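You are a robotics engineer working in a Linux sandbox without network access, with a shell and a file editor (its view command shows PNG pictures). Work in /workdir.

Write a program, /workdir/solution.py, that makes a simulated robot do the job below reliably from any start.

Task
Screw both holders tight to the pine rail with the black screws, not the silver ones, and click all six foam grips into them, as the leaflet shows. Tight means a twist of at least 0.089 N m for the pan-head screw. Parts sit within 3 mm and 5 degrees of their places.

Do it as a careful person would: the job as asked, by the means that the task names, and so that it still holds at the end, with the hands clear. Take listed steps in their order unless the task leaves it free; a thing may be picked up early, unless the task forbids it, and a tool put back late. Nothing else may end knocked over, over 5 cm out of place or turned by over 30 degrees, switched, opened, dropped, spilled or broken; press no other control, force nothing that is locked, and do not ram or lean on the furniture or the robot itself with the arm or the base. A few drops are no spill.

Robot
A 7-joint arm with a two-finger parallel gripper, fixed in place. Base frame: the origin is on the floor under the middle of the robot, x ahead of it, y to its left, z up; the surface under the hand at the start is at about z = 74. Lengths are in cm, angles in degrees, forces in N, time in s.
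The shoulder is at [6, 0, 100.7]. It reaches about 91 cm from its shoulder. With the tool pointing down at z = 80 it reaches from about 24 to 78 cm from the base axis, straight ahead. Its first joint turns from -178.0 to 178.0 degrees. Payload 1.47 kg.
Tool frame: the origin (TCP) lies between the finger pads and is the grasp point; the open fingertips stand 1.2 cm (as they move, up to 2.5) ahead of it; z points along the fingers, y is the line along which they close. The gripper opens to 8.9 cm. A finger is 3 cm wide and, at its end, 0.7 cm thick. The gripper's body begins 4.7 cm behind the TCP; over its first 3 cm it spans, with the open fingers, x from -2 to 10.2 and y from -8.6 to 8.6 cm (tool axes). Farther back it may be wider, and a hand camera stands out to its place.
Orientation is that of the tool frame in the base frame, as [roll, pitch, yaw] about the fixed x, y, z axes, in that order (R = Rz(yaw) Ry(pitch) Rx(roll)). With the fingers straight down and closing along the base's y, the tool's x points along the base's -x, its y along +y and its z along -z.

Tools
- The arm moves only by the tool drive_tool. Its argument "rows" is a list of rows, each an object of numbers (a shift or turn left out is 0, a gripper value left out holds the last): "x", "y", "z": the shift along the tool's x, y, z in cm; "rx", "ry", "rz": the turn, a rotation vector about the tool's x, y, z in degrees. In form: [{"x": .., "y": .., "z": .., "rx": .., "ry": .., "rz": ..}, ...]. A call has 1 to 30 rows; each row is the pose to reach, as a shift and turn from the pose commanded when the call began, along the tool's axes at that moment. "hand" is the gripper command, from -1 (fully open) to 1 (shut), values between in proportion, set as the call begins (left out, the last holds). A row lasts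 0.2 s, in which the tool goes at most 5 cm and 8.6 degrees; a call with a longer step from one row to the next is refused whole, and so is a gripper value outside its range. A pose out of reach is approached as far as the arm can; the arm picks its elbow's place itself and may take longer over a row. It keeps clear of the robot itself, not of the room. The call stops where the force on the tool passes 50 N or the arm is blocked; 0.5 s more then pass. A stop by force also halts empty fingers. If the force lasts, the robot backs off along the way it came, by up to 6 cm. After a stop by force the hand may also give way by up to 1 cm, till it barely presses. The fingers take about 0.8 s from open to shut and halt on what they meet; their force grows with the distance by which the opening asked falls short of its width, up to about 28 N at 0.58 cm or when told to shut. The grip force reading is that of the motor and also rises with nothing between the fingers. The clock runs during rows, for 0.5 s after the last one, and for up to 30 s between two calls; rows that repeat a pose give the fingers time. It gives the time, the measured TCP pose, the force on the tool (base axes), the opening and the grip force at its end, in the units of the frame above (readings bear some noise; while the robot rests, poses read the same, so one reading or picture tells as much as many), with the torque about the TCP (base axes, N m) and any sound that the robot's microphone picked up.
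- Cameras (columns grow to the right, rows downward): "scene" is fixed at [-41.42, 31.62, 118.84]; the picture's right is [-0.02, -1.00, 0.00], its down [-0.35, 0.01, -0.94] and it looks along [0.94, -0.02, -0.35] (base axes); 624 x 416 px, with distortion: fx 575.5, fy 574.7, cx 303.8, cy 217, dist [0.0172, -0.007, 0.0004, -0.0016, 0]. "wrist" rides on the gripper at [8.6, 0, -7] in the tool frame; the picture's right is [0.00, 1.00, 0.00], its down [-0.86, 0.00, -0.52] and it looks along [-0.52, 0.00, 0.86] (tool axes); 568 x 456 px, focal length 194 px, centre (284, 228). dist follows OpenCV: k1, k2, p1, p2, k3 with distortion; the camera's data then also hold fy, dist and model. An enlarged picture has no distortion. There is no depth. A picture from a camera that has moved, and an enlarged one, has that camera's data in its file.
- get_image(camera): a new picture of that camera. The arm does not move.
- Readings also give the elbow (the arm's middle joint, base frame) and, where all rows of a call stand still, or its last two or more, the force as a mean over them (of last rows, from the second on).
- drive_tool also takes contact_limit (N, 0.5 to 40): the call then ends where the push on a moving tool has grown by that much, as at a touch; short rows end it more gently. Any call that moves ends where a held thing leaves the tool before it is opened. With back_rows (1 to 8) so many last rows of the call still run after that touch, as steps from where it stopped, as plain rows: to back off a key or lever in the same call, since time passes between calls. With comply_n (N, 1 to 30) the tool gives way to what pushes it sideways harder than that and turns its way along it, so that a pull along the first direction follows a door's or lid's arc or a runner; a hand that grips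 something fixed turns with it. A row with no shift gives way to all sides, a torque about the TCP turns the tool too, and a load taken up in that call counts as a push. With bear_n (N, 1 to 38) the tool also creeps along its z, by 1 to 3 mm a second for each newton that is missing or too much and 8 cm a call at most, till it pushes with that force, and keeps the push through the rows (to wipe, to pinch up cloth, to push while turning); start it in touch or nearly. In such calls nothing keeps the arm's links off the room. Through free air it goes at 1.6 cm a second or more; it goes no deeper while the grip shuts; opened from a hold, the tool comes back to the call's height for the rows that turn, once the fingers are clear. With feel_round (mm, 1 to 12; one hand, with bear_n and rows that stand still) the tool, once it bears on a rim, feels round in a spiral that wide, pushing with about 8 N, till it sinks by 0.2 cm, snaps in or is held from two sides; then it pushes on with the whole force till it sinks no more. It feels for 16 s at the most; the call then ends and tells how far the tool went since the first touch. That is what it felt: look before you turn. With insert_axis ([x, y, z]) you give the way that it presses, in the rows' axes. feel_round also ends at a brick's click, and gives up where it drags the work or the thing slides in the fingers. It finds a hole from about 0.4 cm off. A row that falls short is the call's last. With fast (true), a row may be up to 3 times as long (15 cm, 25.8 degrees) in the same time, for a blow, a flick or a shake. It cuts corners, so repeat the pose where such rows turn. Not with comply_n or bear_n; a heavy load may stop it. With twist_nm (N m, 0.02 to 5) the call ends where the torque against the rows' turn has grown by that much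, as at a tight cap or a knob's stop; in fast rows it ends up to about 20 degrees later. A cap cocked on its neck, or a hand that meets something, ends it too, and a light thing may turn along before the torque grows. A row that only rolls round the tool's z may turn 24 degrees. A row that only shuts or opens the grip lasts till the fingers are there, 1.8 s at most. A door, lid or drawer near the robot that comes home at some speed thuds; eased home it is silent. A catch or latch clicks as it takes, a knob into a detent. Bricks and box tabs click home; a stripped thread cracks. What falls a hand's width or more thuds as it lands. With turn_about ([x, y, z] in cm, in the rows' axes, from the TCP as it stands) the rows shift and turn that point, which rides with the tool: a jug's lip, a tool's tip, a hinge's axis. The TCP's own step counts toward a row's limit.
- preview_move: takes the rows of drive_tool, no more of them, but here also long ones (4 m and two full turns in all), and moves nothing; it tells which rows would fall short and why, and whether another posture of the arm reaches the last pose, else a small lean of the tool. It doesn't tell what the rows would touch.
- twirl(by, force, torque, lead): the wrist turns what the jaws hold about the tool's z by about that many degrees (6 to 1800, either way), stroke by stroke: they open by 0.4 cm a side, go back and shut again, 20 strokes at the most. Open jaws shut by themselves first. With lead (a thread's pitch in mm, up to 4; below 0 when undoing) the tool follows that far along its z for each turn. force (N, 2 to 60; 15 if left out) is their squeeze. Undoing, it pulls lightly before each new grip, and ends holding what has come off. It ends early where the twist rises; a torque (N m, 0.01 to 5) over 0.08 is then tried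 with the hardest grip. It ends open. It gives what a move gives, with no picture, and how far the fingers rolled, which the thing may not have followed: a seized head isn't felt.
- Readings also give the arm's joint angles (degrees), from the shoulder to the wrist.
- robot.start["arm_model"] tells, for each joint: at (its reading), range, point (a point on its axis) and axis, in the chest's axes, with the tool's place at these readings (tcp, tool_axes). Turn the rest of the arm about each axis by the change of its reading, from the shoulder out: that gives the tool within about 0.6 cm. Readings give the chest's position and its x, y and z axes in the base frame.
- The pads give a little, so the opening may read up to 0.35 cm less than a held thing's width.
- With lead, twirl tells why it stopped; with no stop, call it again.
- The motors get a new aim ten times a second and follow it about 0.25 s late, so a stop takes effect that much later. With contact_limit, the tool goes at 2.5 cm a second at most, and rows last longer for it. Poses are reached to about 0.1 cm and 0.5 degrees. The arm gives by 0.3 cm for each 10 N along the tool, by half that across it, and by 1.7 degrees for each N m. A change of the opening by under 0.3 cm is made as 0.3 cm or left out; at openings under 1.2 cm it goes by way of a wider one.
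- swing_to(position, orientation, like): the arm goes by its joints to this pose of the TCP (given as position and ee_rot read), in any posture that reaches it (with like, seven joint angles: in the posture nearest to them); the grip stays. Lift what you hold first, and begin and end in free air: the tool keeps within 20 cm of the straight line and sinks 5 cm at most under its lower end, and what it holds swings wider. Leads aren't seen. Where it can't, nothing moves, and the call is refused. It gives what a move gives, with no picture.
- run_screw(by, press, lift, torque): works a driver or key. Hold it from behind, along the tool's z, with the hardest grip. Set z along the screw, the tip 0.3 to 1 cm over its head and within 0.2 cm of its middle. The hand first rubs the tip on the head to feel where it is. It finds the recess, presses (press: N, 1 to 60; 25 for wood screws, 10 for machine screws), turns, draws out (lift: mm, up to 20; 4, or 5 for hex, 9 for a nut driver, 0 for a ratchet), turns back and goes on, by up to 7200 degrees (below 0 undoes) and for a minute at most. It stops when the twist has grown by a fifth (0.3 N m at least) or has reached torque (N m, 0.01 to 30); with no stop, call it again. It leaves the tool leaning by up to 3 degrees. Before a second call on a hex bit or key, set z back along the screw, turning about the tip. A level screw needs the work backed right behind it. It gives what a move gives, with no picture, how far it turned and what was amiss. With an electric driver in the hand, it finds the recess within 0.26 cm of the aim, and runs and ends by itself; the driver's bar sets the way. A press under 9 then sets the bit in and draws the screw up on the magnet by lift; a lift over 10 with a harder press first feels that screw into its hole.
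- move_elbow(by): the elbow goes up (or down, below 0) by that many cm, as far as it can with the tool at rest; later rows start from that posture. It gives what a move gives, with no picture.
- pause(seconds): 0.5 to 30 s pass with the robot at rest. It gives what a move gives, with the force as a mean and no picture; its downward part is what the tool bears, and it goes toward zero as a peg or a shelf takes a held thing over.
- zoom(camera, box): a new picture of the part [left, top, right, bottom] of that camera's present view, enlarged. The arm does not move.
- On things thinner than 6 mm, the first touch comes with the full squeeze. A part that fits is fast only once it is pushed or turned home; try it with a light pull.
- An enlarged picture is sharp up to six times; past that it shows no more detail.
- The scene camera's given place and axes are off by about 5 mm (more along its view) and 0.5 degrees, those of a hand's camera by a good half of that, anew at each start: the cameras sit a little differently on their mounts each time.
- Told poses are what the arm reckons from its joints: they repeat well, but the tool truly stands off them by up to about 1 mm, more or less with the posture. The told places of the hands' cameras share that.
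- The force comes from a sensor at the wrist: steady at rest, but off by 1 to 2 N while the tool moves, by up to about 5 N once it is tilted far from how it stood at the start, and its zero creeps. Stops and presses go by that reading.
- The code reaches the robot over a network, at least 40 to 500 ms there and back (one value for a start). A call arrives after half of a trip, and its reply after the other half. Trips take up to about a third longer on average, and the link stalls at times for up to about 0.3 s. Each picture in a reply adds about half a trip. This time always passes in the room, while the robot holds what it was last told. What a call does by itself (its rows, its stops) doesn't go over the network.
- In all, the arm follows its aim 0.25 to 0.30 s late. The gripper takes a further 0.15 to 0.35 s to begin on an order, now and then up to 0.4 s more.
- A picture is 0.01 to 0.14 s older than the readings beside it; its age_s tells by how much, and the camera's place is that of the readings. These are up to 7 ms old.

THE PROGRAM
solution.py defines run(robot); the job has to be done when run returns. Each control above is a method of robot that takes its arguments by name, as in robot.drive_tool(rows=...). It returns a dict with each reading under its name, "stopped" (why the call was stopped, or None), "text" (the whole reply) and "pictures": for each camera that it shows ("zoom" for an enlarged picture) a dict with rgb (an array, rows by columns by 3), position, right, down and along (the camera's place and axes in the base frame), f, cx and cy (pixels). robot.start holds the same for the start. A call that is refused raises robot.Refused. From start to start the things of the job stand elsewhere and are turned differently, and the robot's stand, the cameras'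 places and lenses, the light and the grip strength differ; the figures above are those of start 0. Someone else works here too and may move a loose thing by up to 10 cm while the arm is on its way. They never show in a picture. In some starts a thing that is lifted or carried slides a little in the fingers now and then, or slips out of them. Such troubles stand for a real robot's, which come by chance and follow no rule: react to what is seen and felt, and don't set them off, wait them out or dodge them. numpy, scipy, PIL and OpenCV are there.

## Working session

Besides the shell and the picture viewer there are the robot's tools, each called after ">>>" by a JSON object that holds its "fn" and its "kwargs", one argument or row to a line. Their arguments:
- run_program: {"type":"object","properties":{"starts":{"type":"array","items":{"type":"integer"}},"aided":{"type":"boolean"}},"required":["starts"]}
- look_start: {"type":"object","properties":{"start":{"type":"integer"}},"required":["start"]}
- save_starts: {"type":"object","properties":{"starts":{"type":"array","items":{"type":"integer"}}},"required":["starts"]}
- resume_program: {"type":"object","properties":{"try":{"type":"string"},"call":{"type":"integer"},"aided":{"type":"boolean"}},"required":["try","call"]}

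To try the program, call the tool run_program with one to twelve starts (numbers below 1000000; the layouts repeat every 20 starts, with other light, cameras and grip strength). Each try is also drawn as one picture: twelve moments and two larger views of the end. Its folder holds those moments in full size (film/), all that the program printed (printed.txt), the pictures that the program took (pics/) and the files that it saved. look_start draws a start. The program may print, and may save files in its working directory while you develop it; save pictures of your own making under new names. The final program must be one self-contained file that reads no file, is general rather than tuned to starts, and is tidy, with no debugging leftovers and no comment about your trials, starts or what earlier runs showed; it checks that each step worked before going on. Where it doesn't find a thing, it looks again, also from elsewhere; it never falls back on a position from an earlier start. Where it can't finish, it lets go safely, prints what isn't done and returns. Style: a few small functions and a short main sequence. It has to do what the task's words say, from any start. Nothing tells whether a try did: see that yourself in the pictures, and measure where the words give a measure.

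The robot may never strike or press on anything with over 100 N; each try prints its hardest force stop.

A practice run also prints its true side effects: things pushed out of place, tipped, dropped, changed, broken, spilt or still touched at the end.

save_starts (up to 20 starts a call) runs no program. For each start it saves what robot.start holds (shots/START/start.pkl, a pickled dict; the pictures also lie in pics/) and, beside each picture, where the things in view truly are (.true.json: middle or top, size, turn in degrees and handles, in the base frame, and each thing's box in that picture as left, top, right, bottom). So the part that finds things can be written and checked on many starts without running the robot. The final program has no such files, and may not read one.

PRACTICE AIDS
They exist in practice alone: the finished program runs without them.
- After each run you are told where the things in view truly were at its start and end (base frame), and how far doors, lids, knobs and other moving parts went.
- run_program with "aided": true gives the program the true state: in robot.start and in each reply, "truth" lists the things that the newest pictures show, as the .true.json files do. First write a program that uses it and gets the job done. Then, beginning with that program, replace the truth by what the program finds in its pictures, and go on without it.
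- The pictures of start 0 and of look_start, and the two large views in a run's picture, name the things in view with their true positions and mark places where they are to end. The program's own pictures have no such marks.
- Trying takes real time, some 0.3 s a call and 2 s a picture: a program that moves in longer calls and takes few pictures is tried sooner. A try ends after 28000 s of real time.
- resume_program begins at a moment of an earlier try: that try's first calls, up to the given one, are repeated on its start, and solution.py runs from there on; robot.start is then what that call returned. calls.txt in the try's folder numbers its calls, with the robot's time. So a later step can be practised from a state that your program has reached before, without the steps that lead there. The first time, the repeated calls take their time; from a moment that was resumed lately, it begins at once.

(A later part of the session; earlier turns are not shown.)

>>> {"fn": "run_program", "kwargs": {
  "starts": [0,5,6,7,8,9],
  "aided": true
}}

```text
start 0: the program ran to its end; ended at 1543 s after 985 calls; force stops 0; side effects: none; picture: runs/031_start0/film.png
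truly, at the start (base frame, cm): three-slot holder middle [35.6, 22.0, 77.0], turned -33.0 degrees; three-slot holder middle [53.5, 1.1, 77.0], turned -88.0 degrees; foam grip middle [34.1, 44.5, 75.3], turned 52.0 degrees; foam grip middle [30.5, 54.1, 75.3], turned -176.0 degrees; foam grip middle [20.9, 54.9, 75.3], turned 51.0 degrees; foam grip middle [57.0, 49.4, 75.3], turned -62.0 degrees; foam grip middle [48.2, 50.4, 75.3], turned 104.0 degrees; foam grip middle [37.4, 50.3, 75.3], turned 106.0 degrees; pan-head screw middle [72.2, -6.0, 74.3], turned 178.0 degrees; boxed screw middle [23.3, 34.3, 74.7], turned -147.0 degrees; rack top rail middle [59.6, 21.0, 75.9], turned -45.0 degrees; boxed screw middle [21.4, 32.4, 74.7], turned 85.0 degrees; screw carton middle [20.7, 34.4, 74.8], turned -41.0 degrees; boxed screw middle [20.2, 36.6, 74.7], turned -88.0 degrees; boxed screw middle [18.5, 34.9, 74.7], turned -102.0 degrees
truly, at the end (base frame, cm): three-slot holder middle [51.4, 29.0, 80.5], turned -45.0 degrees; three-slot holder middle [67.6, 12.8, 80.5], turned -45.0 degrees; foam grip middle [55.1, 25.4, 81.2], turned -44.0 degrees; foam grip middle [67.6, 12.8, 81.3], turned 131.0 degrees; foam grip middle [71.3, 9.2, 81.2], turned 135.0 degrees; foam grip middle [51.4, 29.0, 81.2], turned -44.0 degrees; foam grip middle [47.7, 32.7, 81.2], turned 135.0 degrees; foam grip middle [64.0, 16.5, 81.2], turned -45.0 degrees; pan-head screw middle [74.3, 6.2, 77.4], turned -96.0 degrees; pan-head screw middle [58.0, 22.5, 77.4], turned -95.0 degrees; pan-head screw middle [44.8, 35.7, 77.4], turned 149.0 degrees; rack top rail middle [59.6, 20.9, 75.9], turned -45.0 degrees; electric cross screwdriver middle [89.0, -6.1, 89.9], turned -16.0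 degrees; way bar (green end pushed in: it drives in; red: o middle [88.8, -6.5, 84.8], slid to 0.5 (shut -0.5, open 0.5); electric cross screwdriver shaft middle [88.8, -6.0, 79.5], turned to -8986.9 degrees (shut 0.0, open 360.0); tool block middle [88.8, -6.1, 77.5], turned -16.0 degrees
truly, parts that move: way bar (green end pushed in: it drives in; red: o slides from -5 (shut) to 5 (open) mm: 5 at the start, 5 to 5 on the way, 5 at the end; electric cross screwdriver shaft turns from 0 (shut) to 360 (open) degrees: 0 at the start, -8986.9 to 0 on the way, -8986.9 at the end
Trying again: a screw has been moved.
Trying again: a screw has been moved.
    632 STOPPED stopped in row 3: the held thing left the tool; the commanded pose is now the measured one
Trying again: the foam grip is not in the fingers.

start 5: the program crashed; ended at 571 s after 427 calls; force stops 0; side effects: none; picture: runs/031_start5/film.png
truly, at the start (base frame, cm): three-slot holder middle [41.6, 19.2, 77.0], turned -61.0 degrees; three-slot holder middle [53.1, -6.0, 77.0], turned -49.0 degrees; foam grip middle [22.1, 34.9, 75.3], turned 131.0 degrees; foam grip middle [54.6, 41.8, 75.3], turned -14.0 degrees; foam grip middle [29.0, 28.2, 75.3], turned 82.0 degrees; foam grip middle [28.6, 56.9, 75.3], turned 78.0 degrees; foam grip middle [30.5, 18.0, 75.3], turned -76.0 degrees; foam grip middle [27.4, 72.6, 75.3], turned -164.0 degrees; pan-head screw middle [58.6, 3.4, 74.3], turned -112.0 degrees; pan-head screw middle [68.0, -21.2, 74.3], turned 134.0 degrees; pan-head screw middle [35.6, 13.7, 74.3], turned -151.0 degrees; rack top rail middle [52.5, 28.1, 75.9], turned -45.0 degrees; boxed screw middle [16.2, 41.4, 74.7], turned -147.0 degrees; boxed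 screw middle [14.3, 39.4, 74.7], turned 85.0 degrees; screw carton middle [13.6, 41.5, 74.8], turned -41.0 degrees; boxed screw middle [13.1, 43.7, 74.7], turned -88.0 degrees
truly, at the end (base frame, cm): three-slot holder middle [44.4, 36.1, 80.5], turned -45.0 degrees; three-slot holder middle [60.6, 19.9, 80.5], turned -45.0 degrees; foam grip middle [22.1, 34.9, 75.3], turned 131.0 degrees; foam grip middle [54.6, 41.8, 75.3], turned -14.0 degrees; foam grip middle [29.0, 28.2, 75.3], turned 82.0 degrees; foam grip middle [28.6, 56.9, 75.3], turned 78.0 degrees; foam grip middle [30.5, 18.0, 75.3], turned -76.0 degrees; foam grip middle [27.4, 72.6, 75.3], turned -164.0 degrees; pan-head screw middle [58.6, 3.4, 74.3], turned -112.0 degrees; pan-head screw middle [68.0, -21.2, 74.3], turned 134.0 degrees; pan-head screw middle [37.8, 42.7, 78.5], turned 148.0 degrees; pan-head screw middle [54.4, 5.4, 74.3], turned -76.0 degrees; screw block middle [65.6, -6.2, 75.1], turned -45.0 degrees; rack top rail middle [52.5, 28.0, 75.9], turned -45.0 degrees; tool block middle [81.7, 9.2, 77.5], turned -47.0 degrees; electric cross screwdriver shaft middle [81.7, 9.1, 79.5], turned to 0.0 degrees (shut 0.0, open 360.0)
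truly, parts that move: way bar (green end pushed in: it drives in; red: o slides from -5 (shut) to 5 (open) mm: 5 at the start, 5 to 5 on the way, 5 at the end; electric cross screwdriver shaft turns from 0 (shut) to 360 (open) degrees: 0 at the start, 0 to 0 on the way, 0 at the end
Trying again: the fingers met something beside a screw.
Trying again: the fingers met something beside a screw.
Trying again: the fingers met something beside a screw.
Trying again: the fingers met something beside a screw.
Trying again: the fingers met something beside a screw.
Traceback (most recent call last):
  File "solution.py", line 1102, in run
    attempt(bench, start_screw, bench.rail @ shift(hole))
    ~~~~~~~^^^^^^^^^^^^^^^^^^^^^^^^^^^^^^^^^^^^^^^^^^^^^^
  File "solution.py", line 1090, in attempt
    raise Trouble('too many tries')
<run_path>.Trouble: too many tries

start 6: the program crashed; ended at 1147 s after 806 calls; force stops 0; side effects: hr tools power is still touched; picture: runs/031_start6/film.png
truly, at the start (base frame, cm): three-slot holder middle [27.6, 30.6, 77.0], turned -43.0 degrees; three-slot holder middle [48.3, 11.6, 77.0], turned -43.0 degrees; foam grip middle [24.7, 71.6, 75.3], turned -5.0 degrees; foam grip middle [29.8, 53.8, 75.3], turned -174.0 degrees; foam grip middle [19.0, 50.4, 75.3], turned -108.0 degrees; foam grip middle [58.3, 63.3, 75.3], turned -128.0 degrees; foam grip middle [5.4, 46.3, 75.3], turned -19.0 degrees; foam grip middle [39.9, 27.2, 75.3], turned -47.0 degrees; pan-head screw middle [59.4, 1.4, 74.3], turned -158.0 degrees; pan-head screw middle [35.7, 10.6, 74.3], turned -31.0 degrees; pan-head screw middle [42.3, 5.8, 74.3], turned 113.0 degrees; boxed screw middle [13.1, 43.7, 74.7], turned -88.0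 degrees; boxed screw middle [11.4, 42.0, 74.7], turned -102.0 degrees; boxed screw middle [16.2, 41.4, 74.7], turned -147.0 degrees; screw carton middle [13.6, 41.5, 74.8], turned -41.0 degrees; boxed screw middle [14.3, 39.4, 74.7], turned 85.0 degrees
truly, at the end (base frame, cm): three-slot holder middle [44.5, 36.1, 81.8], turned -45.0 degrees; three-slot holder middle [60.7, 19.8, 81.0], turned -45.0 degrees; foam grip middle [24.7, 71.6, 75.3], turned -5.0 degrees; foam grip middle [29.8, 53.8, 75.3], turned -174.0 degrees; foam grip middle [19.0, 50.4, 75.3], turned -108.0 degrees; foam grip middle [58.3, 63.3, 75.3], turned -128.0 degrees; foam grip middle [5.4, 46.3, 75.3], turned -19.0 degrees; foam grip middle [39.9, 27.2, 75.3], turned -47.0 degrees; pan-head screw middle [54.1, 26.5, 79.3], turned 169.0 degrees; pan-head screw middle [51.0, 29.6, 78.4], turned -141.0 degrees; electric cross screwdriver middle [51.1, 29.4, 95.4], turned -24.0 degrees; way bar (green end pushed in: it drives in; red: o middle [50.9, 29.0, 90.4], slid to 0.5 (shut -0.5, open 0.5); electric cross screwdriver shaft middle [51.1, 29.5, 85.0], turned to -4533.0 degrees (shut 0.0, open 360.0); rack top rail middle [52.5, 28.1, 76.8], turned -45.0 degrees; leaflet middle [75.5, 41.6, 87.3], turned -48.0 degrees; tool block middle [77.5, 2.2, 77.5], turned -49.0 degrees
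truly, parts that move: way bar (green end pushed in: it drives in; red: o slides from -5 (shut) to 5 (open) mm: 5 at the start, 5 to 5 on the way, 5 at the end; electric cross screwdriver shaft turns from 0 (shut) to 360 (open) degrees: 0 at the start, -4533 to 0 on the way, -4533 at the end
Trying again: the fingers met something beside a screw.
Trying again: the fingers met something beside a screw.
Trying again: the fingers met something beside a screw.
Trying again: the fingers met something beside a screw.
Traceback (most recent call last):
  File "solution.py", line 1105, in run
    drive_screw(bench, screw)
    ~~~~~~~~~~~^^^^^^^^^^^^^^
  File "solution.py", line 1039, in drive_screw
    screw.pose = find_head(bench, raised(screw.pose, -1.19))
                 ~~~~~~~~~^^^^^^^^^^^^^^^^^^^^^^^^^^^^^^^^^^
  File "solution.py", line 1007, in find_head
    raise Trouble('a screw does not stand as it should')
<run_path>.Trouble: a screw does not stand as it should

start 7: the program crashed; ended at 134 s after 115 calls; force stops 0; side effects: none; picture: runs/031_start7/film.png
truly, at the start (base frame, cm): three-slot holder middle [38.1, 15.5, 77.0], turned -93.0 degrees; three-slot holder middle [53.8, 1.0, 77.0], turned 155.0 degrees; foam grip middle [34.9, 50.8, 75.3], turned -52.0 degrees; foam grip middle [30.3, 43.5, 75.3], turned 151.0 degrees; foam grip middle [24.8, 49.6, 75.3], turned 39.0 degrees; foam grip middle [45.9, 48.9, 75.3], turned -19.0 degrees; foam grip middle [37.6, 60.3, 75.3], turned 19.0 degrees; foam grip middle [57.7, 34.7, 75.3], turned -44.0 degrees; pan-head screw middle [58.5, 8.7, 74.4], turned 66.0 degrees; pan-head screw middle [60.2, -12.0, 74.3], turned 175.0 degrees; pan-head screw middle [81.9, -12.4, 74.3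], turned -119.0 degrees; boxed screw middle [21.4, 32.4, 74.7], turned 85.0 degrees; boxed screw middle [23.3, 34.3, 74.7], turned -147.0 degrees; screw carton middle [20.7, 34.4, 74.8], turned -41.0 degrees; boxed screw middle [18.5, 34.9, 74.7], turned -102.0 degrees; boxed screw middle [20.2, 36.6, 74.7], turned -88.0 degrees
truly, at the end (base frame, cm): three-slot holder middle [51.5, 29.1, 80.5], turned -45.0 degrees; three-slot holder middle [53.8, 1.0, 77.0], turned 155.0 degrees; foam grip middle [34.9, 50.8, 75.3], turned -52.0 degrees; foam grip middle [30.3, 43.5, 75.3], turned 151.0 degrees; foam grip middle [24.8, 49.6, 75.3], turned 39.0 degrees; foam grip middle [45.9, 48.9, 75.3], turned -19.0 degrees; foam grip middle [37.6, 60.3, 75.3], turned 19.0 degrees; foam grip middle [57.7, 34.7, 75.3], turned -44.0 degrees; pan-head screw middle [58.5, 8.7, 74.4], turned 66.0 degrees; pan-head screw middle [60.2, -12.0, 74.3], turned 175.0 degrees; pan-head screw middle [81.9, -12.4, 74.3], turned -119.0 degrees; pan-head screw middle [64.2, 2.7, 74.3], turned 32.0 degrees; screw block middle [72.7, -13.3, 75.1], turned -45.0 degrees; electric cross screwdriver middle [90.9, 1.4, 89.9], turned -72.0 degrees; rack top rail middle [59.6, 21.0, 75.9], turned -45.0 degrees; way bar (green end pushed in: it drives in; red: o middle [90.4, 1.2, 84.8], slid to 0.5 (shut -0.5, open 0.5)
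truly, parts that move: way bar (green end pushed in: it drives in; red: o slides from -5 (shut) to 5 (open) mm: 5 at the start, 5 to 5 on the way, 5 at the end; electric cross screwdriver shaft turns from 0 (shut) to 360 (open) degrees: 0 at the start, 0 to 0 on the way, 0 at the end
Trying again: the hand finds no free way.
Trying again: the hand finds no free way.
Trying again: the hand finds no free way.
Trying again: the hand finds no free way.
Trying again: the hand finds no free way.
Traceback (most recent call last):
  File "solution.py", line 1099, in run
    attempt(bench, seat_holder, bench.rail @ shift((x, 0, SEAT)))
    ~~~~~~~^^^^^^^^^^^^^^^^^^^^^^^^^^^^^^^^^^^^^^^^^^^^^^^^^^^^^^
  File "solution.py", line 1090, in attempt
    raise Trouble('too many tries')
<run_path>.Trouble: too many tries

start 8: the program crashed; ended at 1366 s after 1042 calls; force stops 0; side effects: none; picture: runs/031_start8/film.png
truly, at the start (base frame, cm): three-slot holder middle [41.2, 12.7, 77.0], turned 91.0 degrees; three-slot holder middle [43.6, -21.0, 77.0], turned -96.0 degrees; foam grip middle [56.5, 29.7, 75.3], turned 43.0 degrees; foam grip middle [47.0, 39.9, 75.3], turned -109.0 degrees; foam grip middle [55.4, 36.4, 75.3], turned -12.0 degrees; foam grip middle [64.8, 38.7, 75.3], turned -175.0 degrees; foam grip middle [68.2, 29.0, 75.3], turned -33.0 degrees; foam grip middle [66.7, -6.1, 75.3], turned 9.0 degrees; boxed screw middle [38.0, 27.8, 74.7], turned 40.0 degrees; boxed screw middle [37.8, 31.6, 74.7], turned -147.0 degrees; screw carton middle [39.0, 29.7, 74.8], turned -86.0 degrees; boxed screw middle [40.7, 27.8, 74.7], turned 168.0 degrees; boxed screw middle [40.2, 31.7, 74.7], turned -133.0 degrees
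truly, at the end (base frame, cm): three-slot holder middle [57.0, 4.2, 80.5], turned 90.0 degrees; three-slot holder middle [56.9, -18.8, 80.5], turned -90.0 degrees; foam grip middle [56.5, 29.7, 75.3], turned 43.0 degrees; foam grip middle [47.0, 39.9, 75.3], turned -109.0 degrees; foam grip middle [55.4, 36.4, 75.3], turned -12.0 degrees; foam grip middle [64.8, 38.7, 75.3], turned -175.0 degrees; foam grip middle [68.2, 29.0, 75.3], turned -33.0 degrees; foam grip middle [66.7, -6.1, 75.3], turned 9.0 degrees; pan-head screw middle [54.9, -34.7, 74.3], turned -111.0 degrees; pan-head screw middle [46.4, -45.2, 74.3], turned -167.0 degrees; pan-head screw middle [56.9, 13.5, 78.5], turned 148.0 degrees; pan-head screw middle [48.4, -38.6, 74.3], turned -156.0 degrees; electric cross screwdriver middle [57.6, -42.8, 89.9], turned -66.0 degrees; way bar (green end pushed in: it drives in; red: o middle [57.2, -43.0, 84.8], slid to 0.5 (shut -0.5, open 0.5); screw block middle [42.0, -40.8, 75.1], turned -90.0 degrees; electric cross screwdriver shaft middle [57.7, -42.8, 79.5], turned to 0.0 degrees (shut 0.0, open 360.0)
truly, parts that move: way bar (green end pushed in: it drives in; red: o slides from -5 (shut) to 5 (open) mm: 5 at the start, 5 to 5 on the way, 5 at the end; electric cross screwdriver shaft turns from 0 (shut) to 360 (open) degrees: 0 at the start, 0 to 0 on the way, 0 at the end
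Trying again: a screw has been moved.
Trying again: the holder does not sink into its place.
Trying again: the holder does not sink into its place.
Trying again: the holder does not sink into its place.
Trying again: the holder does not sink into its place.
Trying again: the fingers met something beside a screw.
Trying again: there is no room to take a screw.
Trying again: there is no room to take a screw.
Trying again: there is no room to take a screw.
Trying again: there is no room to take a screw.
Trying again: there is no room to take a screw.
Traceback (most recent call last):
  File "solution.py", line 1102, in run
    attempt(bench, start_screw, bench.rail @ shift(hole))
    ~~~~~~~^^^^^^^^^^^^^^^^^^^^^^^^^^^^^^^^^^^^^^^^^^^^^^
  File "solution.py", line 1090, in attempt
    raise Trouble('too many tries')
<run_path>.Trouble: too many tries

start 9: the program ran to its end; ended at 1660 s after 906 calls; force stops 0; side effects: none; picture: runs/031_start9/film.png
truly, at the start (base frame, cm): three-slot holder middle [21.8, 35.4, 77.0], turned 120.0 degrees; three-slot holder middle [53.0, 2.9, 77.0], turned -33.0 degrees; foam grip middle [18.8, 55.4, 75.3], turned -64.0 degrees; foam grip middle [19.3, 68.5, 75.3], turned 152.0 degrees; foam grip middle [27.0, 81.7, 75.3], turned -75.0 degrees; foam grip middle [31.5, 76.1, 75.3], turned -17.0 degrees; foam grip middle [12.9, 62.9, 75.3], turned -56.0 degrees; foam grip middle [8.2, 68.7, 75.3], turned 26.0 degrees; boxed screw middle [4.4, 56.2, 74.7], turned -102.0 degrees; boxed screw middle [7.2, 53.6, 74.7], turned 85.0 degrees; screw carton middle [6.6, 55.6, 74.8], turned -41.0 degrees; boxed screw middle [6.0, 57.9, 74.7], turned -88.0 degrees; boxed screw middle [9.1, 55.5, 74.7],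 turned -147.0 degrees; folded teal t-shirt middle [-11.7, 84.1, 77.1], turned -44.0 degrees; folded teal t-shirt middle [-11.8, 84.6, 75.0], turned -46.0 degrees
truly, at the end (base frame, cm): three-slot holder middle [37.2, 50.3, 80.5], turned 135.0 degrees; three-slot holder middle [53.5, 34.1, 80.5], turned -45.0 degrees; foam grip middle [33.6, 54.0, 81.2], turned 134.0 degrees; foam grip middle [37.2, 50.3, 81.2], turned -45.0 degrees; foam grip middle [53.5, 34.1, 81.2], turned -45.0 degrees; foam grip middle [40.9, 46.7, 81.2], turned -46.0 degrees; foam grip middle [49.8, 37.8, 81.2], turned -44.0 degrees; foam grip middle [57.2, 30.4, 81.2], turned -45.0 degrees; pan-head screw middle [43.8, 43.7, 77.4], turned -98.0 degrees; pan-head screw middle [60.1, 27.5, 77.4], turned -124.0 degrees; electric cross screwdriver middle [73.0, 20.4, 89.9], turned -24.0 degrees; way bar (green end pushed in: it drives in; red: o middle [72.9, 19.8, 84.9], slid to 0.5 (shut -0.5, open 0.5); electric cross screwdriver shaft middle [73.1, 20.1, 79.5], turned to -9016.3 degrees (shut 0.0, open 360.0); rack top rail middle [45.4, 42.2, 75.9], turned -45.0 degrees; tool block middle [73.1, 20.1, 77.5], turned -22.0 degrees; screw block middle [58.5, 7.9, 75.1], turned -45.0 degrees
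truly, parts that move: way bar (green end pushed in: it drives in; red: o slides from -5 (shut) to 5 (open) mm: 5 at the start, 5 to 5 on the way, 5 at the end; electric cross screwdriver shaft turns from 0 (shut) to 360 (open) degrees: 0 at the start, -9016.3 to 0 on the way, -9016.3 at the end
Trying again: a screw is not where it was seen.
```

```bash
cd /workdir && wc -l src/*.py dev/*.py && cat src/a_geometry.py src/b_shapes.py src/c_arm.py
```

```text
   96 src/a_geometry.py
   70 src/b_shapes.py
  100 src/c_arm.py
  191 src/d_vision.py
   55 src/e_space.py
  130 src/f_kinds.py
  138 src/g_bench.py
  135 src/h_handling.py
  195 src/i_job.py
  110 dev/base.py
  110 dev/dbg.py
    9 dev/ed.py
   50 dev/lib.py
   10 dev/mont.py
   13 dev/ov.py
   11 dev/show.py
   29 dev/vis.py
   31 dev/vision.py
 1483 total
import contextlib
import itertools
from collections import namedtuple

import cv2
import numpy as np
from scipy.optimize import least_squares
from scipy.spatial.transform import Rotation

# ---------------------------------------------------------------- geometry
# Lengths are in cm, angles in degrees; a pose is a 4 x 4 matrix.

X, Y, Z = np.eye(3)
inverse, norm = np.linalg.inv, np.linalg.norm


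def heading(yaw):
    return np.array([np.cos(np.radians(yaw)), np.sin(np.radians(yaw)), 0.0])


def yaw_of(vector):
    return np.degrees(np.arctan2(vector[1], vector[0]))


def wrap(angle, period=360):
    return (angle + period / 2) % period - period / 2


def shift(vector):
    pose = np.eye(4)
    pose[:3, 3] = vector
    return pose


def turn(vector):
    pose = np.eye(4)
    pose[:3, :3] = cv2.Rodrigues(np.radians(np.array(vector, float)))[0]
    return pose


def turn_of(pose):
    return Rotation.from_matrix(pose[:3, :3]).as_rotvec(degrees=True)


def origin(pose):
    return pose[:3, 3]


def axis(pose, vector):
    return pose[:3, :3] @ vector


def apply(pose, points):
    return np.asarray(points) @ pose[:3, :3].T + pose[:3, 3]


def level(point, yaw):
    return shift(point) @ turn(yaw * Z)


def raised(pose, height):
    return shift(height * Z) @ pose


def hand_at(point, yaw, lean=0.0, spot=(0, 0, 0)):
    """Tool pose with its `spot` at `point`, the camera side toward `yaw`, the fingers leaning that way."""
    return level(point, yaw) @ turn(180 * X) @ turn(lean * Y) @ shift(-np.array(spot))


def facing(tool):
    return yaw_of(np.cross(Z, axis(tool, Y)))


def gap(one, other):
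    return norm(origin(one) - origin(other))


def between(start, goal, step):
    """Poses on the straight way to the goal, at most `step` cm and 8 degrees apart."""
    way, spin = origin(goal) - origin(start), turn_of(inverse(start) @ goal)
    count = int(max(norm(way) / step, norm(spin) / 8)) + 1
    return [shift(way * k / count) @ start @ turn(spin * k / count) for k in range(1, count + 1)]


def box(xs, ys, zs):
    return np.array(list(itertools.product(xs, ys, zs)), float)


def prism(outline, ys):
    return np.array([(x, y, z) for x, z in outline for y in ys], float)


def lathe(*rings):
    return np.array([radius * heading(a) + z * Z for radius, z in rings for a in range(0, 360, 20)])


# ---------------------------------------------------------------- shapes, as lists of convex pieces

# The rail's frame: x along it to the right, y away from the robot, z up from the bench top.
BENCH_HEIGHT, RAIL_TOP, SEAT = 74.0, 3.8, 3.5
HOLDER_AT, HOLE_AT, SLOT_AT = (-11.5, 11.5), (-9.3, 9.3), (-5.2, 0.0, 5.2)
HOLES = [np.array([holder + hole, 0, SEAT]) for holder in HOLDER_AT for hole in HOLE_AT]
JIG = [box((-26.2, 26.2), (-6.5, 6.5), (0, .6))] + [box((s * 19, s * 26.2), (-6.5, 6.5), (0, 1.7)) for s in (-1, 1)]
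RAIL = [box((-24, 24), (-4.45, 4.45), (0, RAIL_TOP))]
# What stands round the jig: the bench top, the carton, the screw block, the wall and the next workplace.
BENCH_TOP = box((-58, 52), (-27, 38), (-10, -.3))
STATION = [box((-42.2, -31.7), (-22, -14), (0, 1.6)), box((26.8, 40.2), (-16.9, -13.1), (0, 2.2)),
           box((52.8, 70), (-90, 90), (-10, 90)), box((-99, -59), (-24, 3), (0, 5))]
# Where things may stand before the bench has been looked over.
UNSEEN = [box((-58, 52), (-27, 38), (0, 6.5)), box((-58, 52), (12, 38), (0, 27)), box((27.5, 52), (-27, 38), (0, 23))]
# Where the hand goes to look at the rail's holes: point, yaw, lean, and the holes' numbers.
SIGHTINGS = [((0, -8, 24), 90, 15, (0, 1, 2, 3)), ((-14, 0, 13), 180, 0, (0,)), ((4.5, 0, 11), 180, 0, (1, 2)),
             ((-3, 0, 14), 180, -20, (1, 2)), ((6, -2, 12), 165, 35, (1, 2)), ((-6, -2, 12), 15, 35, (1, 2)),
             ((-4.5, 0, 11), 0, 0, (1, 2)), ((3, 0, 14), 0, -20, (1, 2)), ((13, 0, 13), 0, 0, (3,))]
NEXT_LEAFLET = shift((-51, 20, 0))
# A leaflet's origin is the middle of its lower edge; its sheet leans back along y.
SHEET, SHEET_LEAN = [box((-21, 21), (0, 29.7), (-5, 0))], turn(62 * X)
# A holder's origin is under its middle.
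HOLDER_TOP, TAB, SLOT_FLOOR = 6.0, 0.4, 1.7
HOLDER = [box((-10.4, 10.4), (-1.7, 1.7), (0, TAB)), box((-7.45, 7.45), (-1.7, 1.7), (0, SLOT_FLOOR))] + [
    box((side * a, side * b), (-1.7, 1.7), (0, HOLDER_TOP))
    for side in (-1, 1) for a, b in ((1.15, 4.05), (6.35, 7.45))]
# A foam grip's origin is its middle; z points to the notch, y runs along the notch.
FOAM = [prism([(side * x, z) for side in (-1, 1) for x, z in ((1.15, -2.1), (1.3, -1.95), (1.3, 2.1))], (-1.4, 1.4))]
# A screw's origin is the middle of its head; z points away from the tip.
SCREW_TIP = 1.78
SCREW = [lathe((.45, -.19), (.45, .1), (.36, .2)), lathe((.235, -.19), (.235, -1.66), (.16, -SCREW_TIP))]
PILOT_HOLE, SCREW_HEAD = [lathe((.278, 0))], [lathe((.29, .2)), lathe((.365, .2))]
# The driver's origin is the tip of its bit; z points up the handle.
HANDLE = [np.array([16.6 * Z + corner * ((1.55, 1.55, 4.9) + 0.5 * way / norm(way))
                    for corner in box(*[(-1, 1)] * 3) for way in box(*[(0, 1)] * 3)[1:]])]
BIT = [lathe((.05, .06), (.25, .7), (.29, 1.1), (.29, 1.5))]
DRIVER = HANDLE + BIT + [lathe((.33, 1.5), (.33, 8.6)), lathe((.8, 8.6), (3.2, 9.7), (3.2, 10.7))]
TOOL_BLOCK, DRIVER_REST = [box((-5.25, 5.25), (-3.5, 3.5), (-.6, 6.4))], 0.6


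def fingertip(width):
    """How far the fingertips stand ahead of the TCP at an opening."""
    return np.interp(width, (0, 2.8, 4, 6, 7.5, 8.87), (2.5, 2.52, 2.44, 2.12, 1.72, 1.2))


def hand_shape(width):
    inner, tip = width / 2, fingertip(width)
    pieces = [prism(((-2.2, -4.7), (2.2, -4.7), (3.7, -15), (-3.7, -15)), (-5.1, 5.1))]
    for side in (-1, 1):
        plate = ((-1.5, tip - 3.8), (1.5, tip - 3.8), (1.5, tip - .2), (1.3, tip), (-1.3, tip), (-1.5, tip - .2))
        knuckle = box((-.7, .7), (inner * .77 + 5.3,), (tip - 6.2, tip - 7.2))
        pieces += [piece * (1, side, 1) for piece in (
            prism(plate, (inner, inner + .7)),
            box((-.75, .75), (inner + .7, inner + 1.4), (tip - 3.8, tip - .8)),
            box((-1.3, 1.3), (inner + .2, inner + 1.7), (tip - 3.8, tip - 7)),
            np.vstack([knuckle, box((-.8, .8), (inner + 1.5,), (tip - 3.9, tip - 7.2))]))]
    return pieces


# The camera and the socket on the other side of the hand, which the camera does not see.
HAND_BACK = [prism(((7.6, -8), (9.6, -6.5), (10.9, -8.7), (3.7, -15)), (-1.6, 1.6)),
             box((-5.6, -3), (-1.7, 1.7), (-12, -8.2))]


def cloud(shape):
    """Points on the edges and diagonals of a shape's pieces."""
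    pairs = np.array([pair for piece in shape for pair in itertools.combinations(piece[::len(piece) // 14 + 1], 2)])
    return np.vstack(shape + [pairs[:, 0] * part + pairs[:, 1] * (1 - part) for part in (.25, .5, .75)])


# ---------------------------------------------------------------- the arm


class Trouble(Exception):
    """A step did not work."""


class Chain:
    """The arm's kinematics."""

    def __init__(self, start):
        model, chest = start['arm_model'], np.array(start['chest position'])
        self.zero, self.limits = np.array(model['at']), np.array(model['range']).T + [[6], [-6]]
        self.points, self.axes = chest + model['point'], np.array([a / norm(a) for a in model['axis']])
        self.tool = shift(chest + model['tcp']) @ turn(turn_of(np.array(model['tool_axes']).T))

    def forward(self, joints):
        """The tool's pose, and a point and the direction of each joint's axis."""
        pose, points, axes = np.eye(4), [], []
        for point, direction, angle in zip(self.points, self.axes, joints - self.zero):
            points.append(apply(pose, point))
            axes.append(axis(pose, direction))
            pose = pose @ shift(point) @ turn(direction * angle) @ shift(-point)
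        return pose @ self.tool, np.array(points), np.array(axes)

    def solve(self, goal, joints):
        """Joint angles near the given ones that reach the goal, or None."""
        for _ in range(30):
            pose, points, axes = self.forward(joints)
            miss = np.r_[origin(goal) - origin(pose), 25 * np.radians(turn_of(goal @ inverse(pose)))]
            if norm(miss) < 0.05:
                return joints
            slopes = np.vstack([np.cross(axes, origin(pose) - points).T, 25 * axes.T])
            step = np.degrees(slopes.T @ np.linalg.solve(slopes @ slopes.T + np.eye(6), miss))
            joints = np.clip(joints + step * min(1, 25 / np.abs(step).max()), *self.limits)
        return None

    def posture(self, goal):
        """An elbow-up posture that reaches the goal, or None."""
        bearing = yaw_of(apply(goal, -24.7 * Z) - self.points[0])
        joints = self.solve(goal, np.clip([bearing, 10, 0, 90, 0, 70, wrap(bearing - facing(goal))], *self.limits))
        return joints if joints is not None and abs(joints[2]) < 45 and joints[5] > 0 else None


class Arm:
    """The robot's controls, in terms of poses in the base frame."""

    def __init__(self, robot):
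        self.robot, self.chain, self.mount = robot, Chain(robot.start), np.zeros(6)
        self.note(robot.start)
        self.camera = View(robot.start['pictures']['wrist'], self.mount, self.pose, self.width)

    def note(self, reply):
        self.pose = shift(reply['position'])
        self.pose[:3, :3] = Rotation.from_euler('xyz', reply['ee_rot'], degrees=True).as_matrix()
        self.width, self.squeeze, self.joints = reply['gripper_width'], reply['finger_force'], np.array(reply['joint angles'])
        self.force, self.torque = np.array(reply.get('mean force', reply['force'])), np.array(reply['wrist_torque'])
        self.heard = ''.join(line for line in reply['text'].splitlines() if line.startswith('heard'))
        return reply['stopped']

    def follow(self, poses, **options):
        """One call through these poses. Returns why it was stopped, or None."""
        moves = [inverse(self.pose) @ pose for pose in poses]
        rows = [dict(zip(('x', 'y', 'z', 'rx', 'ry', 'rz'), np.r_[origin(m), turn_of(m)].tolist())) for m in moves]
        return self.note(self.robot.drive_tool(rows=rows, **options))

    def move(self, *goals, step=4.0, rest=0, **options):
        """Go straight from goal to goal, `step` cm a row. Returns why it was stopped, or None."""
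        poses = [pose for leg in zip((self.pose, *goals), goals) for pose in between(*leg, step)] + [goals[-1]] * rest
        for first in range(0, len(poses), 30):
            stopped = self.follow(poses[first:first + 30], **options)
            if stopped or gap(self.pose, poses[first:first + 30][-1]) > 1.5:
                return stopped or 'the arm fell short'
        return None

    def swing(self, goal, joints):
        """Go by the joints to a posture, if the arm finds a way."""
        angles = Rotation.from_matrix(goal[:3, :3]).as_euler('xyz', degrees=True).tolist()
        with contextlib.suppress(self.robot.Refused):
            self.robot.swing_to(position=origin(goal).tolist(), orientation=angles, like=joints.tolist())
            self.note(self.robot.pause(seconds=0.5))

    def grip(self, width):
        self.follow([self.pose] * 5, hand=float(np.clip(1 - 2 * width / 8.87, -1, 1)))
        return self.width

    def look(self, point=None, radius=None):
        """A wrist picture: the whole view, or enlarged to show `radius` cm round a point."""
        if point is None:
            picture = self.robot.get_image(camera='wrist')['pictures']['wrist']
        else:
            seen = apply(self.camera.tool @ inverse(self.pose), point)
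            size = np.array(self.camera.rgb.shape[1::-1])
            half = size / 2 * np.clip(2.3 * radius * self.camera.f / norm(seen - self.camera.eye) / size[1], 1 / 6, 1)
            middle = np.clip(self.camera.pixels(seen), half, size - half)
            corners = np.r_[middle - half, middle + half].round().astype(int).tolist()
            picture = self.robot.zoom(camera='wrist', box=corners)['pictures']['zoom']
        return View(picture, self.mount, self.pose, self.width)
```

```bash
cd /workdir && cat src/d_vision.py src/e_space.py
```

```text
# ---------------------------------------------------------------- pictures


class View:
    """A picture and its camera. `mount` corrects the told camera: shifts and turns in its own axes."""

    def __init__(self, picture, mount, tool, width):
        self.picture, self.tool, self.width = picture, tool, width
        told = np.array([picture['right'], picture['down'], picture['along']])
        self.eye = picture['position'] + mount[:3] @ told
        self.axes = turn(mount[3:])[:3, :3].T @ told
        self.f, self.middle = picture['f'], np.array([picture['cx'], picture['cy']]) - 0.5
        self.rgb = picture['rgb']

    def pixels(self, points):
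        seen = (points - self.eye) @ self.axes.T
        return seen[..., :2] / np.maximum(seen[..., 2:], 0.5) * self.f + self.middle

    def mask(self, shape, pose, grow=0):
        mask = np.zeros(self.rgb.shape[:2], np.uint8)
        for piece in shape:
            hull = cv2.convexHull(np.int32(self.pixels(apply(pose, piece)) * 8))
            cv2.fillConvexPoly(mask, hull, 1, shift=3)
        return cv2.dilate(mask, np.ones((2 * grow + 1,) * 2, np.uint8))

    def clear(self, things=()):
        """1 where neither the hand nor one of the things is seen."""
        masks = [self.mask(shape, pose, round(1 + self.f / 200)) for shape, pose in [(hand_shape(self.width), self.tool), *things]]
        return np.pad(1 - np.max(masks, 0)[2:-2, 2:-2], 2)

    def grey(self):
        return cv2.GaussianBlur(self.rgb.mean(2, dtype=np.float32), (0, 0), 0.8)

    def logs(self):
        return np.log(cv2.GaussianBlur(np.float32(self.rgb), (0, 0), 1.0) + 8).transpose(2, 0, 1)

    def woodiness(self):
        """High on wood, lit or shaded; low on black and grey things."""
        red, _, blue = self.logs()
        return red - 0.65 * blue

    def dullness(self):
        """Low on orange things only."""
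        red, green, _ = self.logs()
        return np.minimum(green - red, -0.3)

    def specks(self):
        """Low on small dark things."""
        size = round(0.04 * self.f) | 1
        return -cv2.morphologyEx(self.woodiness(), cv2.MORPH_BLACKHAT, np.ones((size, size)))

    def paper_edges(self):
        """Low where paper begins beyond wood."""
        red, _, blue = self.logs()
        return cv2.filter2D(red - blue, -1, np.float32([[0.25]] * 4 + [[0]] * 7 + [[-0.25]] * 4))


def sample(image, pixels):
    return cv2.remap(image, np.float32(pixels), None, cv2.INTER_LINEAR)


def grid(pose, half_x, half_y, step):
    """Points on the xy plane of a pose; rows run along y, columns along x."""
    xs, ys = (np.arange(-round(half / step), round(half / step) + 1) * step for half in (half_x, half_y))
    return apply(pose, xs[None, :, None] * X + ys[:, None, None] * Y)


def stencil(yaw, step, frames):
    """A filter of nested rectangles, each given as half its length, half its width and the weight of its mean."""
    x, y, _ = grid(turn(-yaw * Z), *[norm(frames[-1][:2])] * 2, step).transpose(2, 0, 1)
    insides = [np.clip(np.minimum(a - abs(x), b - abs(y)) / step + 0.5, 0, 1) for a, b, _ in frames]
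    rings = np.diff([0 * x] + insides, axis=0)
    return np.float32(sum(ring / ring.sum() * weight for ring, (_, _, weight) in zip(rings, frames)))


def find_jig(view):
    """The rail's frame, from the dark jig round the light rail, and how well that matches."""
    points = grid(shift([*view.eye[:2], BENCH_HEIGHT + 2]), 70, 70, 0.5)
    pixels = view.pixels(points)
    seen = sample(view.clear(), pixels)
    dark = cv2.morphologyEx(np.log(sample(view.grey(), pixels) + 8) * seen, cv2.MORPH_BLACKHAT, np.ones((11, 11)))
    dark = np.where(seen, np.minimum(dark / 0.6, 1), 0.5)
    frames = (22.5, 3.5, -1), (24.2, 4.7, 0), (26.2, 6.3, 1), (27.2, 7.5, 0), (29, 9, -0.5)
    scores = np.array([cv2.filter2D(dark, -1, stencil(yaw, 0.5, frames)) for yaw in range(180)])
    yaw, row, column = np.unravel_index(scores.argmax(), scores.shape)
    middle = points[row, column] - 2 * Z
    return level(middle, yaw if heading(yaw + 90) @ middle > 0 else yaw + 180), scores.max()


def outline(view, shape, pose, clear):
    """Visible points on a shape's outline: in the shape's frame, in pixels, and their outward normals."""
    found = []
    for piece in shape:
        corners = view.pixels(apply(pose, piece))
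        ring = cv2.convexHull(np.float32(corners), returnPoints=False)[:, 0]
        ring = np.r_[ring, ring[0]]
        sides = np.diff(corners[ring], axis=0)
        lengths = norm(sides, axis=1) + 1e-9
        places = np.interp(np.arange(1, lengths.sum() - .1, 3), np.r_[0, lengths.cumsum()], np.arange(len(ring)))
        side, part = places.astype(int), places[:, None] % 1
        normals = sides[side, ::-1] * (1, -1) / lengths[side, None]
        found.append(np.c_[piece[ring[side]] * (1 - part) + piece[ring[side + 1]] * part, normals])
    points, normals = np.hsplit(np.vstack(found + [np.zeros((1, 5))]), [3])
    pixels = view.pixels(apply(pose, points))
    keep = sample(clear & ~view.mask(shape, pose), [pixels + 2.5 * normals])[0] & sample(clear, [pixels])[0] > 0
    return points[keep], pixels[keep], normals[keep]


def slide_outline(view, pieces, pose, reach, sign):
    """The level shift, within `reach`, that lays the pieces' outlines on edges, and how well it does (up to 1).

    `sign` is 1 for pieces darker than their background, -1 for lighter ones, and 0 for either.
    """
    shifts = np.float32(grid(np.eye(4), reach, reach, 0.02))
    slopes = np.dstack(np.gradient(np.log(view.grey() + 15))[::-1]) / 0.05
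    score = np.zeros(shifts.shape[:2])
    for piece in pieces:
        points, _, normals = outline(view, [piece], pose, view.clear())
        for point, (x, y) in zip(apply(pose, points), normals):
            out, along = np.tanh(sample(slopes, view.pixels(point + shifts)) @ [[x, y], [y, -x]]).transpose(2, 0, 1)
            score += (sign * out if sign else abs(out) - abs(along)) / max(len(points), 12) / len(pieces)
    return shifts[np.unravel_index(score.argmax(), score.shape)], score.max()


def find_steps(image, pixels, normals, reach):
    """Along each normal, where the image rises most steeply, and how steeply."""
    along = np.arange(-np.ceil(reach) - 1, np.ceil(reach) + 1.1, 0.5)
    lines = pixels[:, None] + along[None, :, None] * normals[:, None]
    profile = sum(sample(image, lines + k * normals[:, None, ::-1] * (1, -1)) for k in (-1.2, 0, 1.2)) / 3
    slope, along = (profile[:, 2:] - profile[:, :-2]), along[1:-1]
    best = (slope * np.exp(-0.5 * (along / reach) ** 2))[:, 1:-1].argmax(1) + 1
    before, peak, after = (slope[np.arange(len(best)), best + k] for k in (-1, 0, 1))
    return along[best] + np.clip(0.25 * (after - before) / np.maximum(2 * peak - before - after, 1e-6), -.5, .5), peak


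def fit_outline(views, shape, guess, slack, reach, tone=View.woodiness, others=()):
    """Fit a shape, lower in `tone` than its background, to its outline in the views.

    `slack` tells how far the guess may be off (shifts and turns; z is up, y the way the fingers close), `reach`
    how far to look for the outline. Returns the pose and the share of the outline that was found there.
    """
    frame = level(origin(guess), facing(views[0].tool))

    def posed(change):
        return frame @ shift(change[:3] * slack[:3]) @ turn(change[3:] * slack[3:]) @ inverse(frame) @ guess

    def misses(change):
        pose = posed(change)
        return np.concatenate([((view.pixels(apply(pose, points)) - marks) * normals).sum(1)
                               for view, points, marks, normals in edges])

    layers = [(view, view.clear(others), tone(view), view.grey()) for view in views]
    change, share = np.zeros(6), 0.0
    for part in (1, 1, 0.5, 0.25, 0.1, 0):
        edges, spreads, count = [], [], 0
        for view, clear, toned, grey in layers:
            points, pixels, normals = outline(view, shape, posed(change), clear)
            if len(points):
                span = max(2.5, part * reach * view.f / norm(origin(guess) - view.eye))
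                by_grey = part == 0 and tone is View.woodiness
                offsets, slopes = find_steps(grey if by_grey else toned, pixels, normals, span)
                sharp = slopes > (1.2 if by_grey else 0.025)
                edges.append((view, points[sharp], (pixels + offsets[:, None] * normals)[sharp], normals[sharp]))
                spreads += [span / 3] * sharp.sum()
                count += len(points)
        if len(spreads) < 8:
            return guess, 0.0
        for _ in range(3):
            miss = misses(change)
            slopes = np.array([(misses(change + 1e-3 * step) - miss) * 1e3 for step in np.eye(6)])
            weighted = slopes / (np.square(spreads) + miss ** 2) / 8
            change = change - np.linalg.solve(weighted @ slopes.T + np.eye(6), weighted @ miss + change)
        share = (np.abs(misses(change)) < 1.5).sum() / count
    return posed(change), share


def notch_match(views, pose):
    """How well the sides of a foam grip at this pose show its notch, slit and eye (up to 1)."""
    x, z = np.meshgrid(np.arange(-1, 1.01, 0.05), np.arange(-1.85, 1.86, 0.05))
    cut = (np.hypot(x, z + 0.73) < 0.53) | ((abs(x) < np.maximum(0.6 * (z - 0.85), 0.1)) & (z > -0.73))
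    matches = [0]
    for view in views:
        eye = apply(inverse(pose), view.eye)
        if abs(eye[1]) > 0.25 * norm(eye):
            face = np.dstack([x, np.full_like(x, 1.4 * np.sign(eye[1])), z])
            tone = np.log(sample(view.grey(), view.pixels(apply(pose, face))) + 8)
            marks = np.minimum(abs(tone - np.median(tone)), 0.25)
            matches.append(np.cov(marks.ravel(), cut.ravel())[0, 1] / (marks.std() * cut.std() + 1e-3))
    return sum(matches) / len(views)


# ---------------------------------------------------------------- free space


class Space:
    """Tells where the hand can be among `things`, at one opening and with a load (points in the tool frame)."""

    def __init__(self, chain, things, width, load=np.zeros((0, 3))):
        pieces = [(piece, pose) for shape, pose in things for piece in shape]
        self.frames = np.array([inverse(pose @ shift((piece.min(0) + piece.max(0)) / 2)) for piece, pose in pieces])
        self.halves = np.array([np.ptp(piece, axis=0) / 2 for piece, _ in pieces])
        self.chain, self.hand = chain, np.vstack([cloud(hand_shape(width) + HAND_BACK), load])
        self.margins = 0.15 + 0.07 * np.maximum(fingertip(width) - self.hand[:, 2], 0)

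    def distances(self, points, boxes=slice(None)):
        frames = self.frames[boxes]
        return (abs(frames[:, :3, :3] @ points.T + frames[:, :3, 3:]) - self.halves[boxes, :, None]).max(1)

    def room(self, pose):
        """What the hand has to spare at a pose."""
        near = self.distances(apply(pose, [-4 * Z]))[:, 0] < norm(self.hand + 4 * Z, axis=1).max() + 3
        return (self.distances(apply(pose, self.hand), near) - self.margins).min(initial=3)

    def links_clear(self, joints):
        pose, points, _ = self.chain.forward(joints)
        bends = [points[3], points[5], points[6], apply(pose, -19 * Z)]
        return self.distances(np.vstack([np.linspace(*link, 7) for link in zip(bends, bends[1:])])).min() > 5.5

    def posture(self, pose, spare=0.0, headroom=0.0):
        """Joint angles for a free pose from which the hand can also rise by `headroom`, or None."""
        joints = self.chain.posture(pose) if self.room(pose) > spare else None
        if joints is None or self.chain.solve(raised(pose, headroom), joints) is None or not self.links_clear(joints):
            return None
        return joints

    def allows(self, pose, spare=0.0, headroom=6.0):
        return self.posture(pose, spare, headroom) is not None

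    def route(self, start, first, goal, last):
        """The lowest free way from one posture to another, as poses from above the start to above the goal, or None."""
        count = int(max(gap(start, goal) / 3, abs(last - first).max() / 8)) + 2
        parts = np.linspace(0, 1, count)
        postures = [first + (last - first) * part for part in parts]
        turns = [self.chain.forward(joints)[0] for joints in postures]
        inward = Z - 0.7 * heading(yaw_of(origin(start) + origin(goal)))
        for height, bow in ((0, 0), (7, 0), (11, 0), (15, 0), (19, 0), (11, 7), (15, 8), (19, 10), (11, 20), (22, 22)):
            ends = [np.maximum(origin(pose), (-999, -999, BENCH_HEIGHT + height)) for pose in (start, goal)]
            points = [ends[0] + (ends[1] - ends[0]) * k + bow * inward * (1 - (2 * k - 1) ** 4) for k in parts]
            poses = [shift(point - origin(pose)) @ pose for point, pose in zip(points, turns)]
            if all(self.room(pose) > 0.8 for pose in poses[1:-1]):
                solved = (self.chain.solve(pose, joints) for pose, joints in zip(poses[::3], postures[::3]))
                if all(joints is not None and self.links_clear(joints) for joints in solved):
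                    return [shift(ends[0] - origin(start)) @ start, *poses[1:-1], shift(ends[1] - origin(goal)) @ goal]
        return None
```

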